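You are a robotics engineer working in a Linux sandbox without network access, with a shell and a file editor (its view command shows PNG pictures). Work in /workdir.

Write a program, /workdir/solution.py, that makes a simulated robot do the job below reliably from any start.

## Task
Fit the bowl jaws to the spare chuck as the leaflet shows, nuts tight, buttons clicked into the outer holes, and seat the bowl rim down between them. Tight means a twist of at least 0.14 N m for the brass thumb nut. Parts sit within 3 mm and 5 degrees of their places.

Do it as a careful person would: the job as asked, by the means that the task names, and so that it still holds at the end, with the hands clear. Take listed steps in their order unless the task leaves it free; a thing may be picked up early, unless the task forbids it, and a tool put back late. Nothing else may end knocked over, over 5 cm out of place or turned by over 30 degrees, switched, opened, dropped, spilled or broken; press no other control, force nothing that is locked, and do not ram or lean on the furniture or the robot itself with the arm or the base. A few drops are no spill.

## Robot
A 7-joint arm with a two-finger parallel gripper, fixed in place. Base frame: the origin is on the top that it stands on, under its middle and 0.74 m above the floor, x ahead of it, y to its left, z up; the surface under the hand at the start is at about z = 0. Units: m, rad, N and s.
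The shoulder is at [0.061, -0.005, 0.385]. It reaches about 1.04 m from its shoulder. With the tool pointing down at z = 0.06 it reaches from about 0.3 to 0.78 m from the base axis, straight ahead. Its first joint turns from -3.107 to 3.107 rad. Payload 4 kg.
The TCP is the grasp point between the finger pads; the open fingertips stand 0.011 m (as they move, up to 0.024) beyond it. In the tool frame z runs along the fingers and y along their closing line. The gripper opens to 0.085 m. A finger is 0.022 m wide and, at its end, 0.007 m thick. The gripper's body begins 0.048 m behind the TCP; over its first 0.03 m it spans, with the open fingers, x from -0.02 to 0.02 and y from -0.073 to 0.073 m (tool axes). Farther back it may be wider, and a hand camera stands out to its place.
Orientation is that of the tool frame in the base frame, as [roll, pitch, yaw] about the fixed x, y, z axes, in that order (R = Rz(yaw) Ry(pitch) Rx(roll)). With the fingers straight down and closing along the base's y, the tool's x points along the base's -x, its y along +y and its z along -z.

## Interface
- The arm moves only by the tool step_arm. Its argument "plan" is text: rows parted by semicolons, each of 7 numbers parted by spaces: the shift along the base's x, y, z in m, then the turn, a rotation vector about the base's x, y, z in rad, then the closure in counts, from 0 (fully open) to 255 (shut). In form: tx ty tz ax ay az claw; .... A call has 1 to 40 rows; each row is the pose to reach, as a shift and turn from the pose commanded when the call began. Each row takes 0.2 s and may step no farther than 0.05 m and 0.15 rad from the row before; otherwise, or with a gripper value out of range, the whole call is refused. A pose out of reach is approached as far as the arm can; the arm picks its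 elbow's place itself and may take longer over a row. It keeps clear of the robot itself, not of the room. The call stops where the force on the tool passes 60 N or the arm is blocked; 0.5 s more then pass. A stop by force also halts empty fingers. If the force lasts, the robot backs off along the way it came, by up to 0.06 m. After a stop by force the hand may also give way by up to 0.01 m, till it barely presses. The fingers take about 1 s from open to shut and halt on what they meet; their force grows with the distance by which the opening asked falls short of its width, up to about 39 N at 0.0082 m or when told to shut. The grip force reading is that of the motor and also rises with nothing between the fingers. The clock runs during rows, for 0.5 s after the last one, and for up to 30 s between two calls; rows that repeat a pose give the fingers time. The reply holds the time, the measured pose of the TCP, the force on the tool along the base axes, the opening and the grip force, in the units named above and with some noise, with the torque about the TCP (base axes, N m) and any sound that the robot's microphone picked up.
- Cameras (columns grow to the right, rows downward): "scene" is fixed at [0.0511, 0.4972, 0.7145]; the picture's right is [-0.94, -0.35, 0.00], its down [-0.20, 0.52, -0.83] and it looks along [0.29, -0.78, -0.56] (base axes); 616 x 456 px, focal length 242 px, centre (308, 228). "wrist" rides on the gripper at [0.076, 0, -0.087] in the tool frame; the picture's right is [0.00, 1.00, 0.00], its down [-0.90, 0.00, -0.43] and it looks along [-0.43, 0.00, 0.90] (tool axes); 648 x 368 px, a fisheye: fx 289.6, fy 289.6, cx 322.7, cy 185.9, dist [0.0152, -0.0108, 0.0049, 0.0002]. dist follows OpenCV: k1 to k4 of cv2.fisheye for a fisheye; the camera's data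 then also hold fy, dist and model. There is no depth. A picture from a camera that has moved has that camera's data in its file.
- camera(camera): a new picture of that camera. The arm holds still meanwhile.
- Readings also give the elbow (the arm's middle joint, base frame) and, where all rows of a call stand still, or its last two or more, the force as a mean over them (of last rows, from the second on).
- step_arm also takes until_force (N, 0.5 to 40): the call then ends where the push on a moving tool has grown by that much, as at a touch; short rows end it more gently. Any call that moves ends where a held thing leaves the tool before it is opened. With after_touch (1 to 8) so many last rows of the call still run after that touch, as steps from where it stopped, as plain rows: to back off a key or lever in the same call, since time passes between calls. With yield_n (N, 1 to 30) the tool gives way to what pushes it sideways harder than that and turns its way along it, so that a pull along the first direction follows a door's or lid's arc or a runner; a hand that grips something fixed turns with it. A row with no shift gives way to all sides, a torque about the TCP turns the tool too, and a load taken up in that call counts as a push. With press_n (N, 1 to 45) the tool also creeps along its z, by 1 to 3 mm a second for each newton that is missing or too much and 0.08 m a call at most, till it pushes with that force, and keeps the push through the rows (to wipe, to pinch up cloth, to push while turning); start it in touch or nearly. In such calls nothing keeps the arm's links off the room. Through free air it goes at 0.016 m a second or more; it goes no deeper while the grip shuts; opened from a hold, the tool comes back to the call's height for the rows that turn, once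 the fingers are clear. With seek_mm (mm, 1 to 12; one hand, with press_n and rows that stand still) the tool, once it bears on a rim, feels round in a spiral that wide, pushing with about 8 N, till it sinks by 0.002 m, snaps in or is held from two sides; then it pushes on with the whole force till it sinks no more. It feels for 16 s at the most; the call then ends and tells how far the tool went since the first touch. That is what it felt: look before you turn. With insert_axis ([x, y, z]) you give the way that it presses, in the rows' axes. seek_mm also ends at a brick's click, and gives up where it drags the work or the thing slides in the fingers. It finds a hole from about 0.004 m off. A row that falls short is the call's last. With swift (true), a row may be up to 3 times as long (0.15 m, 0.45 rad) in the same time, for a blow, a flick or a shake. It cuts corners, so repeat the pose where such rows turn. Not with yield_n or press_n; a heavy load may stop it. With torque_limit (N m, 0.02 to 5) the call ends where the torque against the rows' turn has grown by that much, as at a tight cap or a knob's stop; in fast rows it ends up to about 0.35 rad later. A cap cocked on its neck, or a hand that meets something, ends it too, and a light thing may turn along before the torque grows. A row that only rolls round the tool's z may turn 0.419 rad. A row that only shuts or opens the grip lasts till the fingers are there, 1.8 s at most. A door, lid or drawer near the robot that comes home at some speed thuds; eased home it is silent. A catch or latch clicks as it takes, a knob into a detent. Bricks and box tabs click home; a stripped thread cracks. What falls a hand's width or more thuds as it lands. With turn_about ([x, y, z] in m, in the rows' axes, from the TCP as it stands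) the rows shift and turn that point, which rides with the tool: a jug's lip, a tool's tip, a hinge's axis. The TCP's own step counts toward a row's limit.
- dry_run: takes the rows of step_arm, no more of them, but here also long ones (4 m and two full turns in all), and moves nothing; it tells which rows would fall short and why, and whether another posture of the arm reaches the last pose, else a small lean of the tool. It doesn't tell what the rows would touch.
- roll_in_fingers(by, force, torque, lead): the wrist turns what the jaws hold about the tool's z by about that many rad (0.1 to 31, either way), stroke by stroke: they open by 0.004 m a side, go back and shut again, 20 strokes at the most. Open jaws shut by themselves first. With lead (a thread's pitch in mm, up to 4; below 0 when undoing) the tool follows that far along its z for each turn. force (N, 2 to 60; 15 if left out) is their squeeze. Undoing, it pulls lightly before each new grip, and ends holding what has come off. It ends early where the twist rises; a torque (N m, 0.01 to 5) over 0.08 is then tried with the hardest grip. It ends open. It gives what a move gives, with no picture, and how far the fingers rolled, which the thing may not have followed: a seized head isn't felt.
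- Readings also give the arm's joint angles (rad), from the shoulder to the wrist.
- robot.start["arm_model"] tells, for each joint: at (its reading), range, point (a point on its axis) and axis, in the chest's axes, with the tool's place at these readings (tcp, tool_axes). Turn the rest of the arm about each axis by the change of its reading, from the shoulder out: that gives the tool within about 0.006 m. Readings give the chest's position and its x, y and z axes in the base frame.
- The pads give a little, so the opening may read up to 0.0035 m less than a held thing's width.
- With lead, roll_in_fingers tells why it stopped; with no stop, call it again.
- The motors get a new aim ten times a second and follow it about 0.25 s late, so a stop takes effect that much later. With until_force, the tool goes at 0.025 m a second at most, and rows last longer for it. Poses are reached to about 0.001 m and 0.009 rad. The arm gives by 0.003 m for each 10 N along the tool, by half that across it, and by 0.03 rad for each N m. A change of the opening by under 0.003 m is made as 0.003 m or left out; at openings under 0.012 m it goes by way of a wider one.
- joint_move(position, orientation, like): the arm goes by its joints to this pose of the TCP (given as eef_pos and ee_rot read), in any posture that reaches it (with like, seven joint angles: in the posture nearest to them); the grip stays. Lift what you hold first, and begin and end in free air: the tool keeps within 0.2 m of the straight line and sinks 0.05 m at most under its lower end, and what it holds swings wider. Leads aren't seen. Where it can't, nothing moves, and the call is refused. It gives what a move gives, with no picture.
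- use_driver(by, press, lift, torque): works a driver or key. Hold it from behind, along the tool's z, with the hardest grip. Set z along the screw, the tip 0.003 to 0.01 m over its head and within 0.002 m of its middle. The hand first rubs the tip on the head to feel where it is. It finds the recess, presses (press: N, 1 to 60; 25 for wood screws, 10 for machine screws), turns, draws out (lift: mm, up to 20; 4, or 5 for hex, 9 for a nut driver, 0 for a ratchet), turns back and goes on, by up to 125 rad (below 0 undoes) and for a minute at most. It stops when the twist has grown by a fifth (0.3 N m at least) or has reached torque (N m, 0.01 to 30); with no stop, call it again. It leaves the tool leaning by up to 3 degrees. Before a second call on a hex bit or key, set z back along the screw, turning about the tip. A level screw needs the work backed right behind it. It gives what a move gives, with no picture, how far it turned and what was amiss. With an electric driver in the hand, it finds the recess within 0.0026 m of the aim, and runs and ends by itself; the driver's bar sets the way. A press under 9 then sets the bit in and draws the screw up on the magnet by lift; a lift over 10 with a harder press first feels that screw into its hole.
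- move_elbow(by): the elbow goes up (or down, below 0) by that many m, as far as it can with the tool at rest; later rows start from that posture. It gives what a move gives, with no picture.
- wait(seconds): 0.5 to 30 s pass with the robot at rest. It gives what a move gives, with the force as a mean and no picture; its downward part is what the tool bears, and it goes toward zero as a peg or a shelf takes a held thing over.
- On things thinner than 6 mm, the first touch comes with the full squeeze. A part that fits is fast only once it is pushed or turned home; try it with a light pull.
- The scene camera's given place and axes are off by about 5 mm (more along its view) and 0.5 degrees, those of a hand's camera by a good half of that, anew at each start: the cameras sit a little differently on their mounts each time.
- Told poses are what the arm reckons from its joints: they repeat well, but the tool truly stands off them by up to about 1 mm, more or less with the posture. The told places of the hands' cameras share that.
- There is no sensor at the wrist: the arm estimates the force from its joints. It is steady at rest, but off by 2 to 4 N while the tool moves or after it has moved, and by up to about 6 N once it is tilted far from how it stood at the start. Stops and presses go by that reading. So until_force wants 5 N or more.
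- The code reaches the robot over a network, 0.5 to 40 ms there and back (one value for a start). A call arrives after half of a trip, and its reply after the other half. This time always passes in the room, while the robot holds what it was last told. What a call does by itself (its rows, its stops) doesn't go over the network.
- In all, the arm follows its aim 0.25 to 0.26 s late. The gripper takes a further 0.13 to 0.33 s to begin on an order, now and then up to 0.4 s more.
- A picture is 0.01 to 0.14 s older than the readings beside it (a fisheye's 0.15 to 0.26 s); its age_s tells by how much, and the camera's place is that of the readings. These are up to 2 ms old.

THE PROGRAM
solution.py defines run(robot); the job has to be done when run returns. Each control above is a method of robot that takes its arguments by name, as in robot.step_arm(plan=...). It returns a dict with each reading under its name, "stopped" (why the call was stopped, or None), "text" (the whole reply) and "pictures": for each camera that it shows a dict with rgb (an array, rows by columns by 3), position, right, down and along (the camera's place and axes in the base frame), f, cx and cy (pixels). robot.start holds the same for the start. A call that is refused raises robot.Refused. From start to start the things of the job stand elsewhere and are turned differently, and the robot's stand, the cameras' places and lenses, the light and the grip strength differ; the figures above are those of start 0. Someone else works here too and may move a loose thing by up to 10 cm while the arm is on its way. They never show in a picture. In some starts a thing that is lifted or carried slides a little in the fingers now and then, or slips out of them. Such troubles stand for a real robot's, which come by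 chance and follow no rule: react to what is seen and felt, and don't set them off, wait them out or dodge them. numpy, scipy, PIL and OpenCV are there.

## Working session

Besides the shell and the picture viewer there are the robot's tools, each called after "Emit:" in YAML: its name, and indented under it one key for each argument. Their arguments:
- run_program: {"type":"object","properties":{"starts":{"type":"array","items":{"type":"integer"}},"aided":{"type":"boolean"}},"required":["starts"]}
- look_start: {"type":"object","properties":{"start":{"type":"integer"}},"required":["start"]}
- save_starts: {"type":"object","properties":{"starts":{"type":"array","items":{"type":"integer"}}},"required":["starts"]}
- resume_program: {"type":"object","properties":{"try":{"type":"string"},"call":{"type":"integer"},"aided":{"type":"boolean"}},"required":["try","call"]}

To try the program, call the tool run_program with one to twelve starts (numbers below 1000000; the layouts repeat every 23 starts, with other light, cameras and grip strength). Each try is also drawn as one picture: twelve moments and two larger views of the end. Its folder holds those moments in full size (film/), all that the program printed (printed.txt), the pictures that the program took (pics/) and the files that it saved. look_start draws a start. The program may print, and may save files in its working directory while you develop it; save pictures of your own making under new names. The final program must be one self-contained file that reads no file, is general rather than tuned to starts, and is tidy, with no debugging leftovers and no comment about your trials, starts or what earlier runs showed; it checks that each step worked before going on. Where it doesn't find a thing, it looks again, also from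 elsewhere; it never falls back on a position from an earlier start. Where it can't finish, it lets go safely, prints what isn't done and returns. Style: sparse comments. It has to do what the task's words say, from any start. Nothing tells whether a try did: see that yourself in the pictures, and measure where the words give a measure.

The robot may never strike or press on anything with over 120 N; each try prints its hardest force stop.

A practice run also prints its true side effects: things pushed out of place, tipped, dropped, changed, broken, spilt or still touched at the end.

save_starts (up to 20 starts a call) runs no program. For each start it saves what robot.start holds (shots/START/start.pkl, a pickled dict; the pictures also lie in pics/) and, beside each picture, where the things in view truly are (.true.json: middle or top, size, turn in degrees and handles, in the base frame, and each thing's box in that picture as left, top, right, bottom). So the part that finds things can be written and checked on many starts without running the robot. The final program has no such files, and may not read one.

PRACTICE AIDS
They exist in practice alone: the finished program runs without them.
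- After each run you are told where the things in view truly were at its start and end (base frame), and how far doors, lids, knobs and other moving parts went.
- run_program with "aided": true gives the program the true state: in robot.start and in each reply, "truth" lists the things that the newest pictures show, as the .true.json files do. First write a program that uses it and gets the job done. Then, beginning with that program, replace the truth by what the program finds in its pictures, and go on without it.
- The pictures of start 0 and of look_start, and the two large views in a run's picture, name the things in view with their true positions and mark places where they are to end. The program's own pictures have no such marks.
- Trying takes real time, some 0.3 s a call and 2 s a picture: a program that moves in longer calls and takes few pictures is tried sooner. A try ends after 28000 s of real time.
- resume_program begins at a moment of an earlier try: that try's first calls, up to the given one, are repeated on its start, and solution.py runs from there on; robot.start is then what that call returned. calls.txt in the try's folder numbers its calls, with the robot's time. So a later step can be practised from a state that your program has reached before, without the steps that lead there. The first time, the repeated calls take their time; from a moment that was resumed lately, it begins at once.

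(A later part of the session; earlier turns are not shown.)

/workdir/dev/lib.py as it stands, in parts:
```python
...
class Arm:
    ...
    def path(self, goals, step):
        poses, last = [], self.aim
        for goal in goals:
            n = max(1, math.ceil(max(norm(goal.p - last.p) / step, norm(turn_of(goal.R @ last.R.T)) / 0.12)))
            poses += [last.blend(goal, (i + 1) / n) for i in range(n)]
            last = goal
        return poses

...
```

Emit:
run_program:
  starts: [196,197,198,199,200,201,202,203,204,205,206,207]

```text
start 196: the program ran to its end; ended at 1919 s after 740 calls; force stops 0; side effects: none; picture: runs/045_start196/film.png
truly, at the start (base frame, m): spare chuck middle [0.545, -0.068, 0.051], turned 130.0 degrees; jaw plate middle [0.807, -0.347, 0.019], turned 147.0 degrees; jaw plate middle [0.655, -0.189, 0.023], turned 135.0 degrees; jaw plate middle [0.683, -0.314, 0.023], turned -145.0 degrees; jaw plate middle [0.584, -0.26, 0.023], turned 135.0 degrees; turned bowl middle [0.285, 0.068, 0.046], turned 125.0 degrees; brass thumb nut middle [0.824, -0.244, 0.025], turned 135.0 degrees; rubber button middle [0.459, 0.099, 0.022], turned 125.0 degrees; rubber button middle [0.43, 0.14, 0.022], turned 125.0 degrees; brass thumb nut middle [0.781, -0.202, 0.025], turned 135.0 degrees; rubber button middle [0.402, 0.181, 0.022], turned 125.0 degrees; rubber button middle [0.373, 0.222, 0.022], turned 125.0 degrees; brass thumb nut middle [0.739, -0.159, 0.025], turned 135.0 degrees; rubber button middle [0.418, 0.07, 0.022], turned 125.0 degrees; rubber button middle [0.389, 0.111, 0.022], turned 125.0 degrees; brass thumb nut middle [0.697, -0.117, 0.025], turned 135.0 degrees
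truly, at the end (base frame, m): spare chuck middle [0.546, -0.068, 0.051], turned 130.0 degrees; jaw plate middle [0.582, -0.038, 0.085], turned -50.0 degrees; jaw plate middle [0.515, -0.032, 0.085], turned 40.0 degrees; jaw plate middle [0.509, -0.099, 0.085], turned 130.0 degrees; jaw plate middle [0.576, -0.105, 0.085], turned -140.0 degrees; turned bowl middle [0.546, -0.068, 0.118], turned 110.0 degrees; rubber button middle [0.484, -0.088, 0.093], turned 81.0 degrees; rubber button middle [0.603, -0.099, 0.094], turned 65.0 degrees; rubber button middle [0.608, -0.049, 0.094], turned 65.0 degrees; rubber button middle [0.576, -0.01, 0.094], turned 80.0 degrees; rubber button middle [0.488, -0.038, 0.094], turned 95.0 degrees; rubber button middle [0.565, -0.131, 0.094], turned 65.0 degrees; rubber button middle [0.515, -0.126, 0.094], turned -10.0 degrees; rubber button middle [0.527, -0.006, 0.094], turned 171.0 degrees; jaw board middle [0.689, -0.251, 0.013], turned 135.0 degrees; bowl jaws leaflet middle [0.392, -0.348, 0.133], turned 137.0 degrees
The jaws are fitted and the bowl is seated.

start 197: the program ran to its end; ended at 2049 s after 837 calls; force stops 0; side effects: none; picture: runs/045_start197/film.png
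truly, at the start (base frame, m): spare chuck middle [0.531, -0.125, 0.051], turned -117.0 degrees; jaw plate middle [0.751, -0.356, 0.023], turned 135.0 degrees; jaw plate middle [0.655, -0.26, 0.023], turned 135.0 degrees; jaw plate middle [0.702, -0.476, 0.023], turned -160.0 degrees; jaw plate middle [0.584, -0.331, 0.023], turned 135.0 degrees; turned bowl middle [0.302, -0.033, 0.046], turned 141.0 degrees; brass thumb nut middle [0.824, -0.315, 0.025], turned 135.0 degrees; rubber button middle [0.461, 0.045, 0.022], turned 141.0 degrees; rubber button middle [0.422, 0.076, 0.022], turned 141.0 degrees; brass thumb nut middle [0.781, -0.272, 0.025], turned 135.0 degrees; rubber button middle [0.383, 0.107, 0.022], turned 141.0 degrees; rubber button middle [0.344, 0.139, 0.022], turned 141.0 degrees; brass thumb nut middle [0.739, -0.23, 0.025], turned 135.0 degrees; rubber button middle [0.43, 0.006, 0.022], turned 141.0 degrees; rubber button middle [0.391, 0.037, 0.022], turned 141.0 degrees; brass thumb nut middle [0.721, -0.192, 0.025], turned -3.0 degrees
truly, at the end (base frame, m): spare chuck middle [0.531, -0.125, 0.051], turned -117.0 degrees; jaw plate middle [0.573, -0.147, 0.085], turned -117.0 degrees; jaw plate middle [0.51, -0.167, 0.085], turned 152.0 degrees; jaw plate middle [0.553, -0.083, 0.085], turned -28.0 degrees; jaw plate middle [0.489, -0.103, 0.085], turned 62.0 degrees; turned bowl middle [0.532, -0.124, 0.118], turned 127.0 degrees; rubber button middle [0.466, -0.119, 0.094], turned 141.0 degrees; rubber button middle [0.581, -0.083, 0.094], turned 141.0 degrees; rubber button middle [0.482, -0.167, 0.094], turned 141.0 degrees; rubber button middle [0.537, -0.06, 0.094], turned 126.0 degrees; rubber button middle [0.596,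 -0.131, 0.093], turned 141.0 degrees; rubber button middle [0.49, -0.075, 0.094], turned 156.0 degrees; rubber button middle [0.526, -0.19, 0.094], turned 126.0 degrees; rubber button middle [0.573, -0.175, 0.094], turned 126.0 degrees; button board middle [0.34, 0.014, 0.009], turned 141.0 degrees; bowl jaws leaflet middle [0.28, -0.307, 0.133], turned 134.0 degrees
Trying again: a jaw plate is not where it was.
Trying again: a jaw plate is not where it was.
Trying again: a thumb nut is not where it was.
Trying again: a thumb nut is not where it was.
Trying again: a thumb nut is not where it was.
Trying again: a thumb nut is not where it was.
Trying again: a thumb nut is not where it was.
Trying again: a thumb nut is not where it was.
The jaws are fitted and the bowl is seated.

start 198: the program ran to its end; ended at 1851 s after 715 calls; force stops 0; side effects: none; picture: runs/045_start198/film.png
truly, at the start (base frame, m): spare chuck middle [0.526, -0.068, 0.051], turned 119.0 degrees; jaw plate middle [0.776, -0.312, 0.023], turned 115.0 degrees; jaw plate middle [0.655, -0.189, 0.023], turned 135.0 degrees; jaw plate middle [0.666, -0.396, 0.023], turned 81.0 degrees; jaw plate middle [0.58, -0.243, 0.023], turned -56.0 degrees; turned bowl middle [0.301, 0.053, 0.046], turned 135.0 degrees; brass thumb nut middle [0.824, -0.244, 0.025], turned 135.0 degrees; rubber button middle [0.467, 0.113, 0.022], turned 135.0 degrees; rubber button middle [0.431, 0.148, 0.022], turned 135.0 degrees; brass thumb nut middle [0.781, -0.202, 0.025], turned 135.0 degrees; rubber button middle [0.396, 0.184, 0.022], turned 135.0 degrees; rubber button middle [0.361, 0.219, 0.022], turned 135.0 degrees; brass thumb nut middle [0.716, -0.156, 0.025], turned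 177.0 degrees; rubber button middle [0.431, 0.078, 0.022], turned 135.0 degrees; rubber button middle [0.396, 0.113, 0.022], turned 135.0 degrees; brass thumb nut middle [0.696, -0.117, 0.025], turned 135.0 degrees
truly, at the end (base frame, m): spare chuck middle [0.526, -0.068, 0.051], turned 119.0 degrees; jaw plate middle [0.485, -0.091, 0.085], turned 119.0 degrees; jaw plate middle [0.549, -0.11, 0.085], turned -151.0 degrees; jaw plate middle [0.503, -0.026, 0.085], turned 29.0 degrees; jaw plate middle [0.567, -0.045, 0.085], turned -61.0 degrees; turned bowl middle [0.527, -0.067, 0.118], turned 75.0 degrees; rubber button middle [0.475, -0.027, 0.094], turned 135.0 degrees; rubber button middle [0.59, -0.06, 0.094], turned 135.0 degrees; rubber button middle [0.519, -0.003, 0.094], turned 90.0 degrees; rubber button middle [0.486, -0.119, 0.094], turned 90.0 degrees; rubber button middle [0.462, -0.075, 0.094], turned 135.0 degrees; rubber button middle [0.577, -0.108, 0.094], turned 120.0 degrees; rubber button middle [0.566, -0.017, 0.094], turned 150.0 degrees; rubber button middle [0.533, -0.133, 0.094], turned 30.0 degrees; bowl jaws leaflet middle [0.328, -0.267, 0.133], turned 141.0 degrees; jaw board middle [0.689, -0.251, 0.013], turned 135.0 degrees
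Trying again: a jaw plate is not where it was.
The jaws are fitted and the bowl is seated.

start 199: the program ran to its end; ended at 2010 s after 808 calls; force stops 0; side effects: none; picture: runs/045_start199/film.png
truly, at the start (base frame, m): spare chuck middle [0.515, -0.098, 0.051], turned 132.0 degrees; jaw plate middle [0.751, -0.285, 0.023], turned 135.0 degrees; jaw plate middle [0.655, -0.189, 0.023], turned 135.0 degrees; jaw plate middle [0.699, -0.445, 0.02], turned -177.0 degrees; jaw plate middle [0.584, -0.26, 0.023], turned 135.0 degrees; turned bowl middle [0.283, 0.049, 0.046], turned 131.0 degrees; brass thumb nut middle [0.81, -0.234, 0.025], turned -2.0 degrees; rubber button middle [0.453, 0.098, 0.022], turned 131.0 degrees; rubber button middle [0.42, 0.135, 0.022], turned 131.0 degrees; brass thumb nut middle [0.781, -0.202, 0.025], turned 135.0 degrees; rubber button middle [0.387, 0.173, 0.022], turned 131.0 degrees; rubber button middle [0.354, 0.211, 0.022], turned 131.0 degrees; brass thumb nut middle [0.759, -0.163, 0.025], turned 76.0 degrees; rubber button middle [0.415, 0.065, 0.022], turned 131.0 degrees; rubber button middle [0.382, 0.102, 0.022], turned 131.0 degrees; brass thumb nut middle [0.696, -0.117, 0.025], turned 135.0 degrees
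truly, at the end (base frame, m): spare chuck middle [0.515, -0.098, 0.051], turned 132.0 degrees; jaw plate middle [0.484, -0.063, 0.085], turned 41.0 degrees; jaw plate middle [0.48, -0.129, 0.085], turned 132.0 degrees; jaw plate middle [0.551, -0.067, 0.085], turned -48.0 degrees; jaw plate middle [0.546, -0.134, 0.085], turned -138.0 degrees; turned bowl middle [0.516, -0.098, 0.118], turned 101.0 degrees; rubber button middle [0.573, -0.127, 0.094], turned 86.0 degrees; rubber button middle [0.454, -0.119, 0.094], turned 71.0 degrees; rubber button middle [0.487, -0.156, 0.094], turned 41.0 degrees; rubber button middle [0.544, -0.04, 0.094], turned 116.0 degrees; rubber button middle [0.577, -0.077, 0.094], turned 110.0 degrees; rubber button middle [0.457, -0.07, 0.093], turned 71.0 degrees; rubber button middle [0.536, -0.16, 0.094], turned 36.0 degrees; rubber button middle [0.495, -0.037, 0.094], turned 26.0 degrees; bowl jaws leaflet middle [0.341, -0.285, 0.133], turned 136.0 degrees; jaw board middle [0.689, -0.251, 0.013], turned 135.0 degrees
Trying again: a jaw plate is not where it was.
Trying again: the fingers did not take the button.
Trying again: the fingers did not take the button.
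The jaws are fitted and the bowl is seated.

start 200: the program ran to its end; ended at 1834 s after 705 calls; force stops 0; side effects: none; picture: runs/045_start200/film.png
truly, at the start (base frame, m): spare chuck middle [0.473, -0.048, 0.051], turned 155.0 degrees; jaw plate middle [0.717, -0.25, 0.023], turned 136.0 degrees; jaw plate middle [0.62, -0.155, 0.023], turned 136.0 degrees; jaw plate middle [0.63, -0.383, 0.021], turned 85.0 degrees; jaw plate middle [0.55, -0.226, 0.023], turned 136.0 degrees; turned bowl middle [0.262, 0.094, 0.046], turned 132.0 degrees; brass thumb nut middle [0.801, -0.219, 0.025], turned 135.0 degrees; rubber button middle [0.431, 0.146, 0.022], turned 132.0 degrees; rubber button middle [0.397, 0.183, 0.022], turned 132.0 degrees; brass thumb nut middle [0.747, -0.166, 0.025], turned 136.0 degrees; rubber button middle [0.364, 0.22, 0.022], turned 132.0 degrees; rubber button middle [0.33, 0.257, 0.022], turned 132.0 degrees; brass thumb nut middle [0.685, -0.131, 0.025], turned 79.0 degrees; rubber button middle [0.393, 0.112, 0.022], turned 132.0 degrees; rubber button middle [0.36, 0.149, 0.022], turned 132.0 degrees; brass thumb nut middle [0.661, -0.082, 0.025], turned 136.0 degrees
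truly, at the end (base frame, m): spare chuck middle [0.473, -0.048, 0.051], turned 155.0 degrees; jaw plate middle [0.429, -0.028, 0.085], turned 65.0 degrees; jaw plate middle [0.517, -0.067, 0.085], turned -115.0 degrees; jaw plate middle [0.493, -0.005, 0.085], turned -25.0 degrees; jaw plate middle [0.453, -0.091, 0.085], turned 155.0 degrees; turned bowl middle [0.473, -0.048, 0.118], turned -138.0 degrees; rubber button middle [0.425, -0.092, 0.093], turned 117.0 degrees; rubber button middle [0.517, -0.095, 0.094], turned 63.0 degrees; rubber button middle [0.47, -0.113, 0.094], turned 42.0 degrees; rubber button middle [0.428, 0.0, 0.094], turned 131.0 degrees; rubber button middle [0.521, -0.004, 0.093], turned 132.0 degrees; rubber button middle [0.538, -0.05, 0.093], turned 72.0 degrees; rubber button middle [0.407, -0.045, 0.094], turned 57.0 degrees; rubber button middle [0.475, 0.017, 0.094], turned 117.0 degrees; bowl jaws leaflet middle [0.267, -0.233, 0.133], turned 124.0 degrees; button board middle [0.306, 0.135, 0.009], turned 132.0 degrees
The jaws are fitted and the bowl is seated.

start 201: the program ran to its end; ended at 2061 s after 806 calls; force stops 0; side effects: none; picture: runs/045_start201/film.png
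truly, at the start (base frame, m): spare chuck middle [0.544, -0.037, 0.051], turned 138.0 degrees; jaw plate middle [0.781, -0.348, 0.022], turned -138.0 degrees; jaw plate middle [0.66, -0.178, 0.023], turned 134.0 degrees; jaw plate middle [0.637, -0.385, 0.018], turned -7.0 degrees; jaw plate middle [0.588, -0.248, 0.023], turned 134.0 degrees; turned bowl middle [0.29, 0.058, 0.046], turned 132.0 degrees; brass thumb nut middle [0.805, -0.232, 0.025], turned -101.0 degrees; rubber button middle [0.459, 0.109, 0.022], turned 132.0 degrees; rubber button middle [0.425, 0.146, 0.022], turned 132.0 degrees; brass thumb nut middle [0.786, -0.193, 0.025], turned 134.0 degrees; rubber button middle [0.392, 0.183, 0.022], turned 132.0 degrees; rubber button middle [0.359, 0.22, 0.022], turned 132.0 degrees; brass thumb nut middle [0.745, -0.149, 0.025], turned 134.0 degrees; rubber button middle [0.422, 0.075, 0.022], turned 132.0 degrees; rubber button middle [0.388, 0.113, 0.022], turned 132.0 degrees; brass thumb nut middle [0.703, -0.106, 0.025], turned 134.0 degrees
truly, at the end (base frame, m): spare chuck middle [0.544, -0.037, 0.051], turned 138.0 degrees; jaw plate middle [0.509, -0.006, 0.085], turned 48.0 degrees; jaw plate middle [0.58, -0.069, 0.085], turned -132.0 degrees; jaw plate middle [0.576, -0.002, 0.085], turned -42.0 degrees; jaw plate middle [0.513, -0.073, 0.085], turned 138.0 degrees; turned bowl middle [0.545, -0.037, 0.118], turned 117.0 degrees; rubber button middle [0.483, -0.016, 0.094], turned 102.0 degrees; rubber button middle [0.606, -0.059, 0.094], turned 132.0 degrees; rubber button middle [0.486, -0.065, 0.094], turned 117.0 degrees; rubber button middle [0.566, 0.024, 0.094], turned 146.0 degrees; rubber button middle [0.603, -0.01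, 0.094], turned 132.0 degrees; rubber button middle [0.573, -0.096, 0.094], turned 72.0 degrees; rubber button middle [0.517, 0.021, 0.094], turned 72.0 degrees; rubber button middle [0.523, -0.099, 0.094], turned 27.0 degrees; button board middle [0.334, 0.098, 0.009], turned 132.0 degrees; jaw board middle [0.694, -0.241, 0.013], turned 134.0 degrees
The jaws are fitted and the bowl is seated.

start 202: the program ran to its end; ended at 1877 s after 724 calls; force stops 0; side effects: none; picture: runs/045_start202/film.png
truly, at the start (base frame, m): spare chuck middle [0.539, -0.046, 0.051], turned 125.0 degrees; jaw plate middle [0.751, -0.285, 0.023], turned 135.0 degrees; jaw plate middle [0.655, -0.189, 0.023], turned 135.0 degrees; jaw plate middle [0.711, -0.401, 0.023], turned -66.0 degrees; jaw plate middle [0.584, -0.26, 0.023], turned 135.0 degrees; turned bowl middle [0.295, 0.04, 0.046], turned 137.0 degrees; brass thumb nut middle [0.825, -0.226, 0.025], turned -26.0 degrees; rubber button middle [0.459, 0.107, 0.022], turned 137.0 degrees; rubber button middle [0.422, 0.141, 0.022], turned 137.0 degrees; brass thumb nut middle [0.793, -0.196, 0.025], turned 159.0 degrees; rubber button middle [0.385, 0.175, 0.022], turned 137.0 degrees; rubber button middle [0.348, 0.209, 0.022], turned 137.0 degrees; brass thumb nut middle [0.739, -0.159, 0.025], turned 135.0 degrees; rubber button middle [0.425, 0.07, 0.022], turned 137.0 degrees; rubber button middle [0.388, 0.104, 0.022], turned 137.0 degrees; brass thumb nut middle [0.696, -0.117, 0.025], turned 135.0 degrees
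truly, at the end (base frame, m): spare chuck middle [0.539, -0.046, 0.051], turned 125.0 degrees; jaw plate middle [0.578, -0.019, 0.085], turned -55.0 degrees; jaw plate middle [0.566, -0.085, 0.085], turned -145.0 degrees; jaw plate middle [0.512, -0.007, 0.085], turned 35.0 degrees; jaw plate middle [0.5, -0.073, 0.085], turned 125.0 degrees; turned bowl middle [0.539, -0.046, 0.118], turned 153.0 degrees; rubber button middle [0.484, -0.011, 0.093], turned 123.0 degrees; rubber button middle [0.593, -0.081, 0.094], turned 78.0 degrees; rubber button middle [0.476, -0.06, 0.093], turned 92.0 degrees; rubber button middle [0.553, -0.109, 0.094], turned 62.0 degrees; rubber button middle [0.602, -0.033, 0.094], turned 106.0 degrees; rubber button middle [0.525, 0.017, 0.094], turned 152.0 degrees; rubber button middle [0.574, 0.008, 0.094], turned 92.0 degrees; rubber button middle [0.504, -0.101, 0.094], turned 137.0 degrees; button board middle [0.336, 0.084, 0.009], turned 137.0 degrees; jaw board middle [0.689, -0.251, 0.013], turned 135.0 degrees
The jaws are fitted and the bowl is seated.

start 203: the program ran to its end; ended at 1875 s after 726 calls; force stops 0; side effects: none; picture: runs/045_start203/film.png
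truly, at the start (base frame, m): spare chuck middle [0.48, 0.002, 0.051], turned 138.0 degrees; jaw plate middle [0.698, -0.248, 0.023], turned 133.0 degrees; jaw plate middle [0.606, -0.148, 0.023], turned 133.0 degrees; jaw plate middle [0.646, -0.396, 0.021], turned 111.0 degrees; jaw plate middle [0.532, -0.216, 0.023], turned 133.0 degrees; turned bowl middle [0.254, 0.084, 0.046], turned 132.0 degrees; brass thumb nut middle [0.772, -0.209, 0.025], turned 133.0 degrees; rubber button middle [0.423, 0.135, 0.022], turned 132.0 degrees; rubber button middle [0.39, 0.172, 0.022], turned 132.0 degrees; brass thumb nut middle [0.731, -0.165, 0.025], turned 133.0 degrees; rubber button middle [0.356, 0.209, 0.022], turned 132.0 degrees; rubber button middle [0.323, 0.247, 0.022], turned 132.0 degrees; brass thumb nut middle [0.69, -0.121, 0.025], turned 133.0 degrees; rubber button middle [0.386, 0.102, 0.022], turned 132.0 degrees; rubber button middle [0.352, 0.139, 0.022], turned 132.0 degrees; brass thumb nut middle [0.65, -0.077, 0.025], turned 133.0 degrees
truly, at the end (base frame, m): spare chuck middle [0.48, 0.002, 0.051], turned 138.0 degrees; jaw plate middle [0.445, 0.034, 0.085], turned 47.0 degrees; jaw plate middle [0.515, -0.03, 0.085], turned -132.0 degrees; jaw plate middle [0.512, 0.037, 0.085], turned -42.0 degrees; jaw plate middle [0.448, -0.033, 0.085], turned 138.0 degrees; turned bowl middle [0.48, 0.002, 0.118], turned -108.0 degrees; rubber button middle [0.541, -0.02, 0.094], turned 102.0 degrees; rubber button middle [0.538, 0.029, 0.094], turned 87.0 degrees; rubber button middle [0.421, -0.026, 0.094], turned 72.0 degrees; rubber button middle [0.453, 0.061, 0.094], turned 117.0 degrees; rubber button middle [0.419, 0.024, 0.093],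 turned 132.0 degrees; rubber button middle [0.508, -0.057, 0.094], turned 57.0 degrees; rubber button middle [0.458, -0.059, 0.094], turned 57.0 degrees; rubber button middle [0.502, 0.063, 0.094], turned 73.0 degrees; button board middle [0.298, 0.124, 0.009], turned 132.0 degrees; bowl jaws leaflet middle [0.265, -0.225, 0.133], turned 140.0 degrees
The jaws are fitted and the bowl is seated.

start 204: the program ran to its end; ended at 2013 s after 824 calls; force stops 0; side effects: none; picture: runs/045_start204/film.png
truly, at the start (base frame, m): spare chuck middle [0.507, -0.071, 0.051], turned 154.0 degrees; jaw plate middle [0.797, -0.364, 0.016], turned 44.0 degrees; jaw plate middle [0.643, -0.172, 0.023], turned -58.0 degrees; jaw plate middle [0.633, -0.459, 0.016], turned -144.0 degrees; jaw plate middle [0.573, -0.262, 0.023], turned 131.0 degrees; turned bowl middle [0.265, 0.018, 0.046], turned 135.0 degrees; brass thumb nut middle [0.813, -0.262, 0.025], turned 131.0 degrees; rubber button middle [0.431, 0.078, 0.022], turned 135.0 degrees; rubber button middle [0.396, 0.113, 0.022], turned 135.0 degrees; brass thumb nut middle [0.774, -0.217, 0.025], turned 131.0 degrees; rubber button middle [0.361, 0.148, 0.022], turned 135.0 degrees; rubber button middle [0.325, 0.184, 0.022], turned 135.0 degrees; brass thumb nut middle [0.734, -0.172, 0.025], turned 131.0 degrees; rubber button middle [0.396, 0.042, 0.022], turned 135.0 degrees; rubber button middle [0.361, 0.078, 0.022], turned 135.0 degrees; brass thumb nut middle [0.701, -0.139, 0.025], turned -22.0 degrees
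truly, at the end (base frame, m): spare chuck middle [0.507, -0.071, 0.051], turned 154.0 degrees; jaw plate middle [0.528, -0.029, 0.085], turned -27.0 degrees; jaw plate middle [0.464, -0.05, 0.085], turned 64.0 degrees; jaw plate middle [0.486, -0.114, 0.085], turned 154.0 degrees; jaw plate middle [0.549, -0.091, 0.085], turned -117.0 degrees; turned bowl middle [0.507, -0.071, 0.118], turned -75.0 degrees; rubber button middle [0.458, -0.114, 0.094], turned 120.0 degrees; rubber button middle [0.442, -0.067, 0.093], turned 120.0 degrees; rubber button middle [0.464, -0.023, 0.094], turned 62.0 degrees; rubber button middle [0.55, -0.119, 0.094], turned 60.0 degrees; rubber button middle [0.572, -0.075, 0.094], turned 135.0 degrees; rubber button middle [0.556, -0.029, 0.094], turned 90.0 degrees; rubber button middle [0.502, -0.136, 0.094], turned 120.0 degrees; rubber button middle [0.512, -0.007, 0.094], turned 45.0 degrees; button board middle [0.308, 0.06, 0.009], turned 135.0 degrees; jaw board middle [0.679, -0.26, 0.013], turned 131.0 degrees
Trying again: the jaw plate slipped out of the fingers.
The jaws are fitted and the bowl is seated.

start 205: the program ran to its end; ended at 1891 s after 724 calls; force stops 0; side effects: none; picture: runs/045_start205/film.png
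truly, at the start (base frame, m): spare chuck middle [0.476, -0.167, 0.051], turned -142.0 degrees; jaw plate middle [0.711, -0.384, 0.023], turned 138.0 degrees; jaw plate middle [0.609, -0.294, 0.023], turned 138.0 degrees; jaw plate middle [0.613, -0.475, 0.023], turned -92.0 degrees; jaw plate middle [0.543, -0.368, 0.023], turned 138.0 degrees; turned bowl middle [0.26, -0.06, 0.046], turned 134.0 degrees; brass thumb nut middle [0.781, -0.338, 0.025], turned 138.0 degrees; rubber button middle [0.427, -0.004, 0.022], turned 134.0 degrees; rubber button middle [0.392, 0.032, 0.022], turned 134.0 degrees; brass thumb nut middle [0.736, -0.299, 0.025], turned 138.0 degrees; rubber button middle [0.358, 0.068, 0.022], turned 134.0 degrees; rubber button middle [0.323, 0.105, 0.022], turned 134.0 degrees; brass thumb nut middle [0.691, -0.259, 0.025], turned 138.0 degrees; rubber button middle [0.391, -0.038, 0.022], turned 134.0 degrees; rubber button middle [0.356, -0.002, 0.022], turned 134.0 degrees; brass thumb nut middle [0.646, -0.219, 0.025], turned 138.0 degrees
truly, at the end (base frame, m): spare chuck middle [0.476, -0.167, 0.051], turned -142.0 degrees; jaw plate middle [0.447, -0.129, 0.085], turned 38.0 degrees; jaw plate middle [0.506, -0.205, 0.085], turned -142.0 degrees; jaw plate middle [0.513, -0.138, 0.085], turned -52.0 degrees; jaw plate middle [0.439, -0.196, 0.085], turned 128.0 degrees; turned bowl middle [0.477, -0.167, 0.118], turned -91.0 degrees; rubber button middle [0.538, -0.15, 0.094], turned 134.0 degrees; rubber button middle [0.414, -0.185, 0.094], turned 119.0 degrees; rubber button middle [0.494, -0.23, 0.094], turned 119.0 degrees; rubber button middle [0.459, -0.104, 0.094], turned 119.0 degrees; rubber button middle [0.42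, -0.135, 0.094], turned 149.0 degrees; rubber button middle [0.533, -0.199, 0.094], turned 119.0 degrees; rubber button middle [0.445, -0.224, 0.094], turned 134.0 degrees; rubber button middle [0.508, -0.11, 0.094], turned -151.0 degrees; bowl jaws leaflet middle [0.276, -0.373, 0.133], turned 138.0 degrees; button board middle [0.303, -0.019, 0.009], turned 134.0 degrees
Trying again: the jaw plate slipped out of the fingers.
The jaws are fitted and the bowl is seated.

start 206: the program ran to its end; ended at 2009 s after 789 calls; force stops 0; side effects: none; picture: runs/045_start206/film.png
truly, at the start (base frame, m): spare chuck middle [0.518, -0.06, 0.051], turned 144.0 degrees; jaw plate middle [0.764, -0.332, 0.023], turned 126.0 degrees; jaw plate middle [0.659, -0.177, 0.023], turned 136.0 degrees; jaw plate middle [0.701, -0.429, 0.021], turned 167.0 degrees; jaw plate middle [0.589, -0.248, 0.023], turned 136.0 degrees; turned bowl middle [0.301, 0.053, 0.046], turned 135.0 degrees; brass thumb nut middle [0.828, -0.23, 0.025], turned 136.0 degrees; rubber button middle [0.467, 0.113, 0.022], turned 135.0 degrees; rubber button middle [0.431, 0.148, 0.022], turned 135.0 degrees; brass thumb nut middle [0.76, -0.187, 0.025], turned 27.0 degrees; rubber button middle [0.396, 0.184, 0.022], turned 135.0 degrees; rubber button middle [0.361, 0.219, 0.022], turned 135.0 degrees; brass thumb nut middle [0.742, -0.146, 0.025], turned 136.0 degrees; rubber button middle [0.431, 0.078, 0.022], turned 135.0 degrees; rubber button middle [0.396, 0.113, 0.022], turned 135.0 degrees; brass thumb nut middle [0.699, -0.104, 0.025], turned 136.0 degrees
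truly, at the end (base frame, m): spare chuck middle [0.518, -0.06, 0.051], turned 144.0 degrees; jaw plate middle [0.48, -0.032, 0.085], turned 54.0 degrees; jaw plate middle [0.557, -0.088, 0.085], turned -126.0 degrees; jaw plate middle [0.547, -0.021, 0.085], turned -36.0 degrees; jaw plate middle [0.491, -0.099, 0.085], turned 144.0 degrees; turned bowl middle [0.52, -0.06, 0.118], turned 103.0 degrees; rubber button middle [0.574, -0.026, 0.094], turned 105.0 degrees; rubber button middle [0.455, -0.044, 0.093], turned 71.0 degrees; rubber button middle [0.552, -0.115, 0.094], turned 60.0 degrees; rubber button middle [0.534, 0.004, 0.094], turned 75.0 degrees; rubber button middle [0.463, -0.094, 0.094], turned 90.0 degrees; rubber button middle [0.582, -0.075, 0.094], turned 75.0 degrees; rubber button middle [0.503, -0.123, 0.094], turned 60.0 degrees; rubber button middle [0.485, -0.004, 0.094], turned 45.0 degrees; bowl jaws leaflet middle [0.352, -0.298, 0.133], turned 142.0 degrees; button board middle [0.343, 0.095, 0.009], turned 135.0 degrees
Trying again: the jaw plate slipped out of the fingers.
Trying again: the bowl does not sit square in the fingers.
Trying again: the bowl does not sit square in the fingers.
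The jaws are fitted and the bowl is seated.

start 207: the program ran to its end; ended at 2435 s after 1099 calls; force stops 0; side effects: none; picture: runs/045_start207/film.png
truly, at the start (base frame, m): spare chuck middle [0.5, -0.064, 0.051], turned 139.0 degrees; jaw plate middle [0.751, -0.285, 0.023], turned 135.0 degrees; jaw plate middle [0.623, -0.167, 0.023], turned 126.0 degrees; jaw plate middle [0.725, -0.414, 0.021], turned 12.0 degrees; jaw plate middle [0.584, -0.26, 0.023], turned 135.0 degrees; turned bowl middle [0.285, 0.043, 0.046], turned 131.0 degrees; brass thumb nut middle [0.824, -0.244, 0.025], turned 135.0 degrees; rubber button middle [0.455, 0.091, 0.022], turned 131.0 degrees; rubber button middle [0.422, 0.129, 0.022], turned 131.0 degrees; brass thumb nut middle [0.781, -0.218, 0.025], turned -97.0 degrees; rubber button middle [0.389, 0.167, 0.022], turned 131.0 degrees; rubber button middle [0.356, 0.204, 0.022], turned 131.0 degrees; brass thumb nut middle [0.739, -0.159, 0.025], turned 135.0 degrees; rubber button middle [0.417, 0.058, 0.022], turned 131.0 degrees; rubber button middle [0.385, 0.096, 0.022], turned 131.0 degrees; brass thumb nut middle [0.697, -0.117, 0.025], turned 135.0 degrees
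truly, at the end (base frame, m): spare chuck middle [0.5, -0.064, 0.051], turned 139.0 degrees; jaw plate middle [0.465, -0.033, 0.085], turned 49.0 degrees; jaw plate middle [0.537, -0.095, 0.085], turned -131.0 degrees; jaw plate middle [0.532, -0.028, 0.085], turned -41.0 degrees; jaw plate middle [0.47, -0.1, 0.085], turned 139.0 degrees; turned bowl middle [0.501, -0.064, 0.118], turned 116.0 degrees; rubber button middle [0.443, -0.093, 0.093], turned 116.0 degrees; rubber button middle [0.563, -0.084, 0.094], turned 102.0 degrees; rubber button middle [0.439, -0.044, 0.093], turned 131.0 degrees; rubber button middle [0.471, -0.006, 0.094], turned 116.0 degrees; rubber button middle [0.559, -0.035, 0.094], turned 126.0 degrees; rubber button middle [0.521, -0.002, 0.094], turned -138.0 degrees; rubber button middle [0.48, -0.126, 0.094], turned 116.0 degrees; rubber button middle [0.53, -0.122, 0.094], turned 97.0 degrees; bowl jaws leaflet middle [0.315, -0.273, 0.133], turned 133.0 degrees; button board middle [0.33, 0.082, 0.009], turned 131.0 degrees
Trying again: the thumb nut slipped out of the fingers.
Trying again: a button has not clicked in.
Trying again: a button has not clicked in.
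Trying again: a button has not clicked in.
Trying again: the button is not on its seat.
The jaws are fitted and the bowl is seated.
```

```bash
cd /workdir && cmp solution.py dev/final_045.py && echo "solution.py is the tested file"; ls runs/045_start207 runs/045_start207/film | head -30; ls runs/045_start207/pics | wc -l; for s in 197 199 206 207; do echo == $s; cat runs/045_start$s/printed.txt; done
```

```text
solution.py is the tested file
runs/045_start207:
calls.txt
film
film.png
pics
printed.txt
solution.py

runs/045_start207/film:
00_0s.png
01_60s.png
02_97s.png
03_165s.png
04_229s.png
05_354s.png
06_619s.png
07_1132s.png
08_1359s.png
09_1704s.png
10_1989s.png
11_2435s.png
286
== 197
Trying again: a jaw plate is not where it was.
Trying again: a jaw plate is not where it was.
Trying again: a thumb nut is not where it was.
Trying again: a thumb nut is not where it was.
Trying again: a thumb nut is not where it was.
Trying again: a thumb nut is not where it was.
Trying again: a thumb nut is not where it was.
Trying again: a thumb nut is not where it was.
The jaws are fitted and the bowl is seated.
== 199
Trying again: a jaw plate is not where it was.
Trying again: the fingers did not take the button.
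Trying again: the fingers did not take the button.
The jaws are fitted and the bowl is seated.
== 206
Trying again: the jaw plate slipped out of the fingers.
Trying again: the bowl does not sit square in the fingers.
Trying again: the bowl does not sit square in the fingers.
The jaws are fitted and the bowl is seated.
== 207
Trying again: the thumb nut slipped out of the fingers.
Trying again: a button has not clicked in.
Trying again: a button has not clicked in.
Trying again: a button has not clicked in.
Trying again: the button is not on its seat.
The jaws are fitted and the bowl is seated.
```

View /workdir/runs/045_start207/film.png

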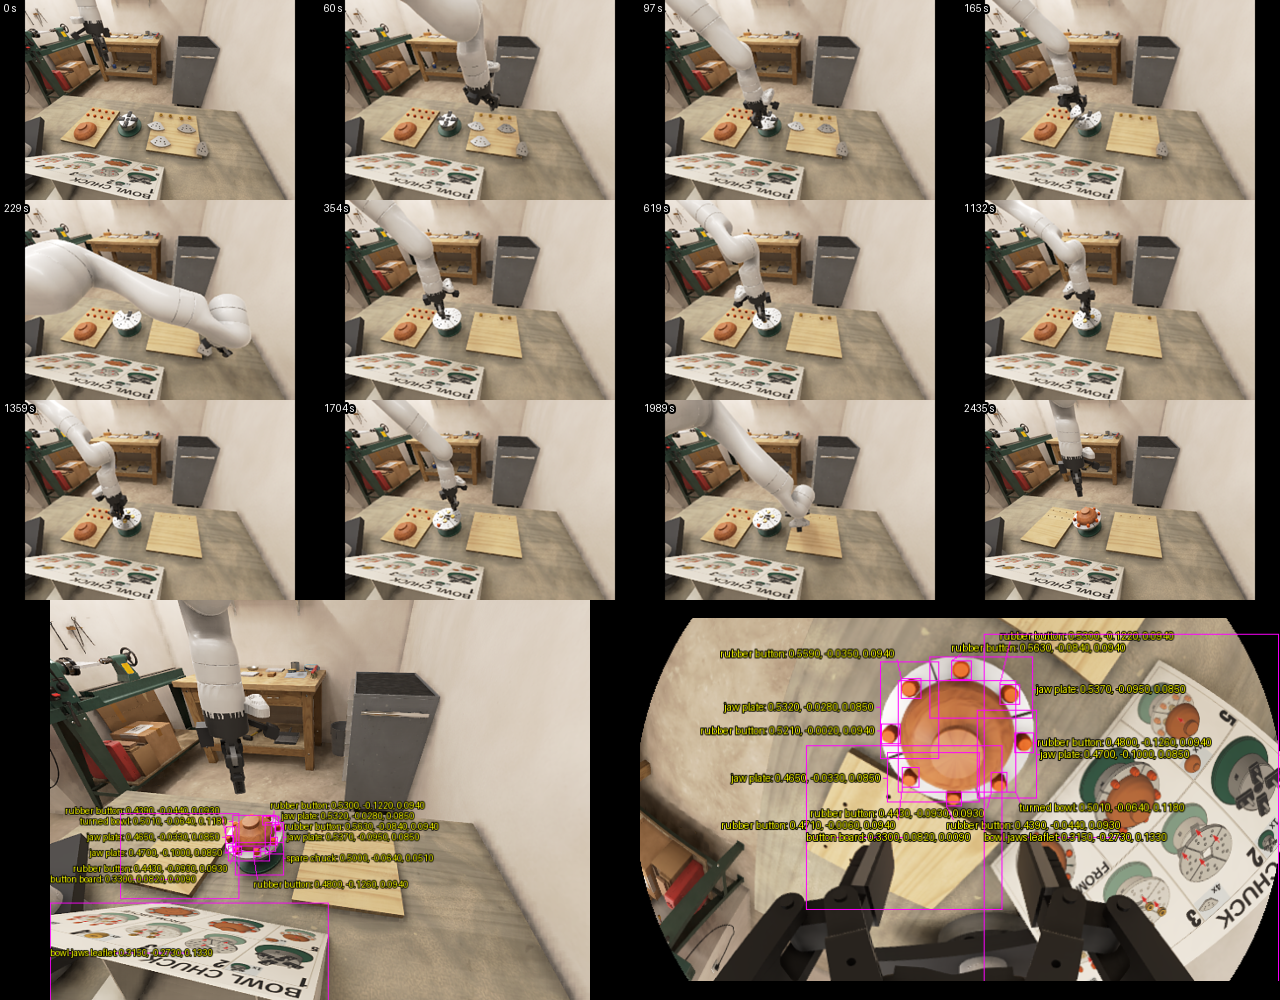

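```bash
cd /workdir/runs && ls 045_start207/pics | head -4; python3 - <<'EOF'
import glob,os,json,cv2,numpy as np
ims=[]
for s in range(196,208):
    fs=sorted(glob.glob('045_start%d/pics/*_wrist.png'%s),key=lambda f:int(os.path.basename(f).split('_')[0]))
    best=None
    for f in fs[-22:]:
        im=cv2.imread(f); hsv=cv2.cvtColor(im,cv2.COLOR_BGR2HSV)
        m=((hsv[...,0]>17)&(hsv[...,0]<32)&(hsv[...,1]>135)&(hsv[...,2]>90)).astype(np.uint8)
        m=cv2.morphologyEx(m,cv2.MORPH_OPEN,np.ones((5,5),np.uint8))
        n,_,st,_=cv2.connectedComponentsWithStats(m)
        a=sorted(st[1:,4])[::-1]+[0]*4
        sc=a[3] if a[0]<4000 else -1
        if best is None or sc>best[0]: best=(sc,f,im)
    im=best[2][20:340,124:524].copy(); cv2.putText(im,'%d %s'%(s,os.path.basename(best[1]).split('_')[0]),(4,18),0,0.6,(0,255,255),2); ims.append(im)
cv2.imwrite('/tmp/nuts.png',np.vstack([np.hstack(ims[i:i+4]) for i in range(0,12,4)]))
EOF
grep -c . 045_start207/calls.txt; grep -n roll 045_start207/calls.txt | tail -2; ls 045_start207/pics | grep png | tr '\n' ' ' | cut -c1-2500
```

```text
000_scene.json
000_scene.png
000_wrist.json
000_wrist.png
1098
409:409 1512.4 s roll_in_fingers
411:411 1523.7 s roll_in_fingers
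000_scene.png 000_wrist.png 002_wrist.png 007_wrist.png 010_wrist.png 014_wrist.png 018_wrist.png 022_wrist.png 026_wrist.png 030_wrist.png 034_wrist.png 040_wrist.png 043_wrist.png 056_wrist.png 059_wrist.png 066_wrist.png 074_wrist.png 077_wrist.png 090_wrist.png 093_wrist.png 1007_wrist.png 100_wrist.png 1010_wrist.png 1026_wrist.png 1032_wrist.png 1035_wrist.png 1044_wrist.png 1047_wrist.png 1062_wrist.png 1066_wrist.png 1069_wrist.png 107_wrist.png 1093_wrist.png 1096_wrist.png 1107_wrist.png 110_wrist.png 1110_wrist.png 1130_wrist.png 1134_wrist.png 1137_wrist.png 1149_wrist.png 1152_wrist.png 1158_wrist.png 122_wrist.png 125_wrist.png 132_wrist.png 139_wrist.png 142_wrist.png 156_wrist.png 161_wrist.png 164_wrist.png 191_wrist.png 194_wrist.png 208_wrist.png 211_wrist.png 217_wrist.png 224_wrist.png 227_wrist.png 240_wrist.png 244_wrist.png 248_wrist.png 258_wrist.png 261_wrist.png 268_wrist.png 278_wrist.png 288_wrist.png 302_wrist.png 307_wrist.png 310_wrist.png 319_wrist.png 322_wrist.png 329_wrist.png 338_wrist.png 347_wrist.png 358_wrist.png 362_wrist.png 365_wrist.png 375_wrist.png 378_wrist.png 385_wrist.png 394_wrist.png 403_wrist.png 414_wrist.png 419_wrist.png 422_wrist.png 431_wrist.png 434_wrist.png 443_wrist.png 452_wrist.png 461_wrist.png 472_wrist.png 478_wrist.png 481_wrist.png 492_wrist.png 495_wrist.png 512_wrist.png 518_wrist.png 521_wrist.png 532_wrist.png 536_wrist.png 562_wrist.png 597_wrist.png 600_wrist.png 610_wrist.png 613_wrist.png 639_wrist.png 674_wrist.png 677_wrist.png 687_wrist.png 690_wrist.png 711_wrist.png 746_wrist.png 749_wrist.png 759_wrist.png 762_wrist.png 787_wrist.png 791_wrist.png 794_wrist.png 801_wrist.png 805_wrist.png 808_wrist.png 830_wrist.png 833_wrist.png 844_wrist.png 847_wrist.png 860_wrist.png 866_wrist.png 869_wrist.png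 880_wrist.png 883_wrist.png 901_wrist.png 907_wrist.png 910_wrist.png 920_wrist.png 923_wrist.png 940_wrist.png 946_wrist.png 949_wrist.png 960_wrist.png 963_wrist.png 987_wrist.png 993_wrist.png 996_wrist.png 
```

View /tmp/nuts.png

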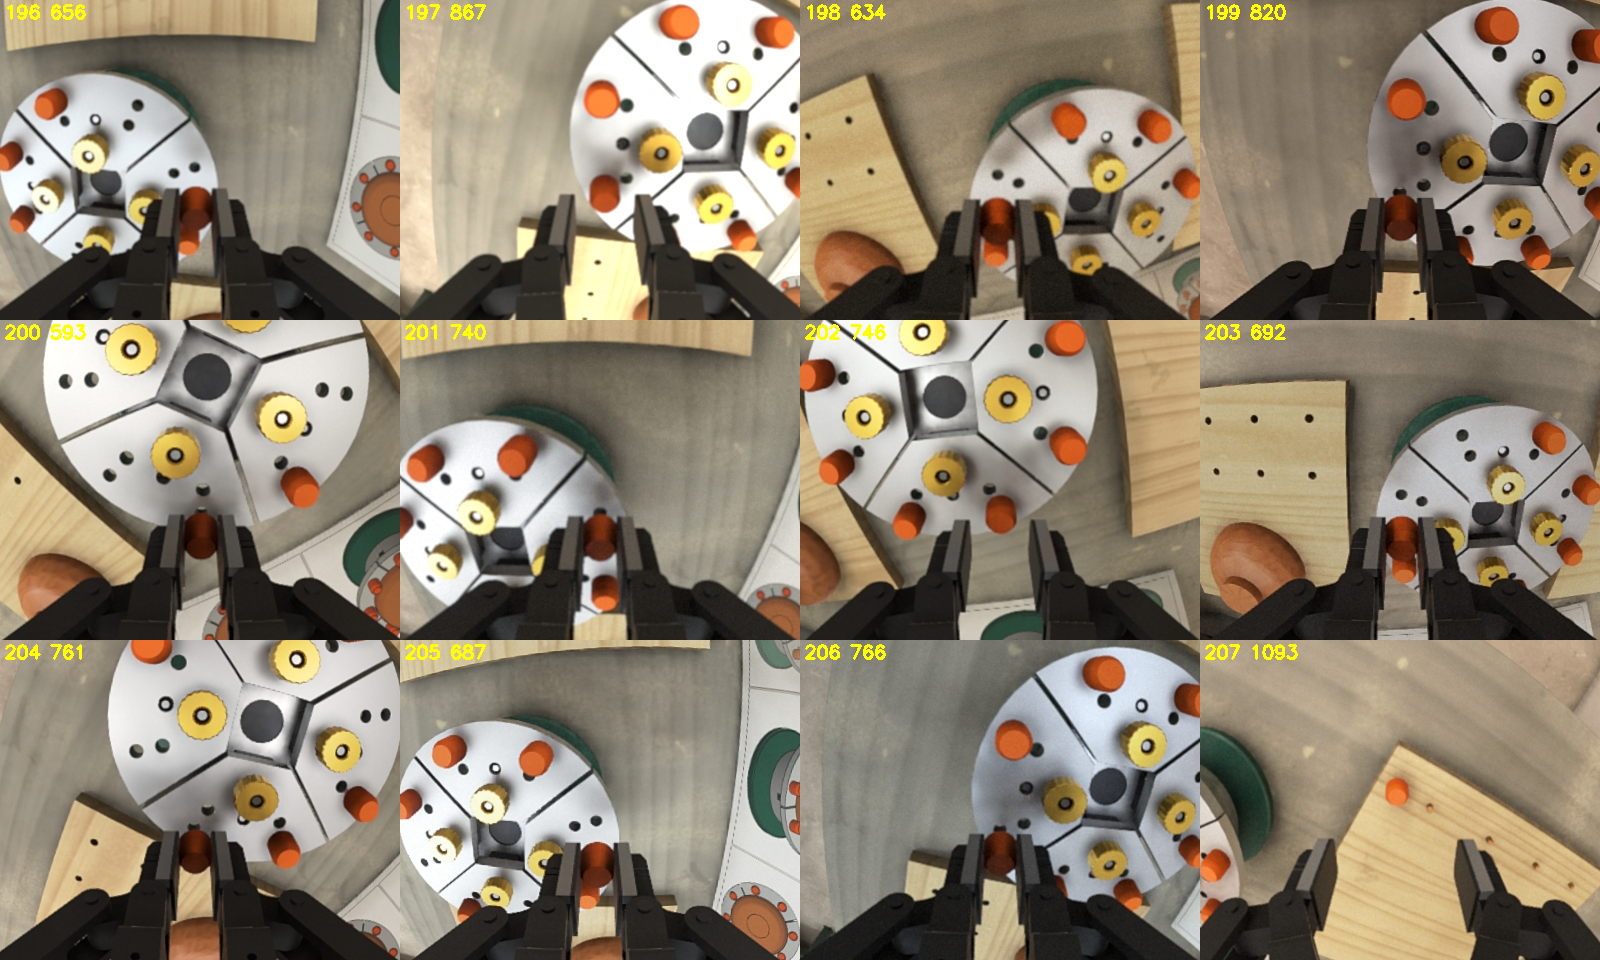

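```bash
cd /workdir; cmp solution.py dev/final_045.py && echo same; ls runs/045_start207 runs/045_start202; ls runs/045_start207/pics | grep png | tail -25; ls runs/045_start202/pics | grep png | tail -25; echo; cat runs/045_start207/printed.txt | tail -40
```

```text
same
runs/045_start202:
calls.txt
film
film.png
pics
printed.txt
solution.py

runs/045_start207:
calls.txt
film
film.png
pics
printed.txt
solution.py
801_wrist.png
805_wrist.png
808_wrist.png
830_wrist.png
833_wrist.png
844_wrist.png
847_wrist.png
860_wrist.png
866_wrist.png
869_wrist.png
880_wrist.png
883_wrist.png
901_wrist.png
907_wrist.png
910_wrist.png
920_wrist.png
923_wrist.png
940_wrist.png
946_wrist.png
949_wrist.png
960_wrist.png
963_wrist.png
987_wrist.png
993_wrist.png
996_wrist.png
585_wrist.png
588_wrist.png
599_wrist.png
602_wrist.png
621_wrist.png
627_wrist.png
630_wrist.png
641_wrist.png
644_wrist.png
661_wrist.png
667_wrist.png
671_wrist.png
682_wrist.png
685_wrist.png
706_wrist.png
712_wrist.png
715_wrist.png
726_wrist.png
729_wrist.png
746_wrist.png
750_wrist.png
753_wrist.png
765_wrist.png
768_wrist.png
774_wrist.png

Trying again: the thumb nut slipped out of the fingers.
Trying again: a button has not clicked in.
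Trying again: a button has not clicked in.
Trying again: a button has not clicked in.
Trying again: the button is not on its seat.
The jaws are fitted and the bowl is seated.
```

```bash
cd /workdir; for s in 202 207; do ls runs/045_start$s/pics | grep png | sort -n | tail -14 | tr '\n' ' '; echo; ls runs/045_start$s/film; done; grep -n -i "roll_in" runs/045_start207/calls.txt | cut -c1-220; echo; grep -n -i "roll_in" runs/045_start202/calls.txt | cut -c1-220
```

```text
671_wrist.png 682_wrist.png 685_wrist.png 706_wrist.png 712_wrist.png 715_wrist.png 726_wrist.png 729_wrist.png 746_wrist.png 750_wrist.png 753_wrist.png 765_wrist.png 768_wrist.png 774_wrist.png 
00_0s.png
01_49s.png
02_76s.png
03_113s.png
04_165s.png
05_241s.png
06_362s.png
07_630s.png
08_1089s.png
09_1492s.png
10_1654s.png
11_1877s.png
1047_wrist.png 1062_wrist.png 1066_wrist.png 1069_wrist.png 1093_wrist.png 1096_wrist.png 1107_wrist.png 1110_wrist.png 1130_wrist.png 1134_wrist.png 1137_wrist.png 1149_wrist.png 1152_wrist.png 1158_wrist.png 
00_0s.png
01_60s.png
02_97s.png
03_165s.png
04_229s.png
05_354s.png
06_619s.png
07_1132s.png
08_1359s.png
09_1704s.png
10_1989s.png
11_2435s.png
233:233 432.0 s roll_in_fingers
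241:241 527.0 s roll_in_fingers
249:249 588.0 s roll_in_fingers
253:253 617.4 s roll_in_fingers
287:287 750.0 s roll_in_fingers
295:295 846.3 s roll_in_fingers
303:303 907.8 s roll_in_fingers
305:305 920.9 s roll_in_fingers
339:339 1036.6 s roll_in_fingers
347:347 1131.7 s roll_in_fingers
355:355 1193.4 s roll_in_fingers
357:357 1220.5 s roll_in_fingers
393:393 1358.6 s roll_in_fingers
401:401 1452.3 s roll_in_fingers
409:409 1512.4 s roll_in_fingers
411:411 1523.7 s roll_in_fingers

174:174 342.7 s roll_in_fingers
184:184 440.2 s roll_in_fingers
192:192 502.1 s roll_in_fingers
194:194 515.4 s roll_in_fingers
229:229 630.5 s roll_in_fingers
239:239 727.0 s roll_in_fingers
247:247 787.2 s roll_in_fingers
249:249 811.1 s roll_in_fingers
285:285 930.5 s roll_in_fingers
293:293 1026.0 s roll_in_fingers
301:301 1088.5 s roll_in_fingers
303:303 1107.4 s roll_in_fingers
339:339 1244.6 s roll_in_fingers
347:347 1340.3 s roll_in_fingers
355:355 1402.1 s roll_in_fingers
359:359 1416.8 s roll_in_fingers
```

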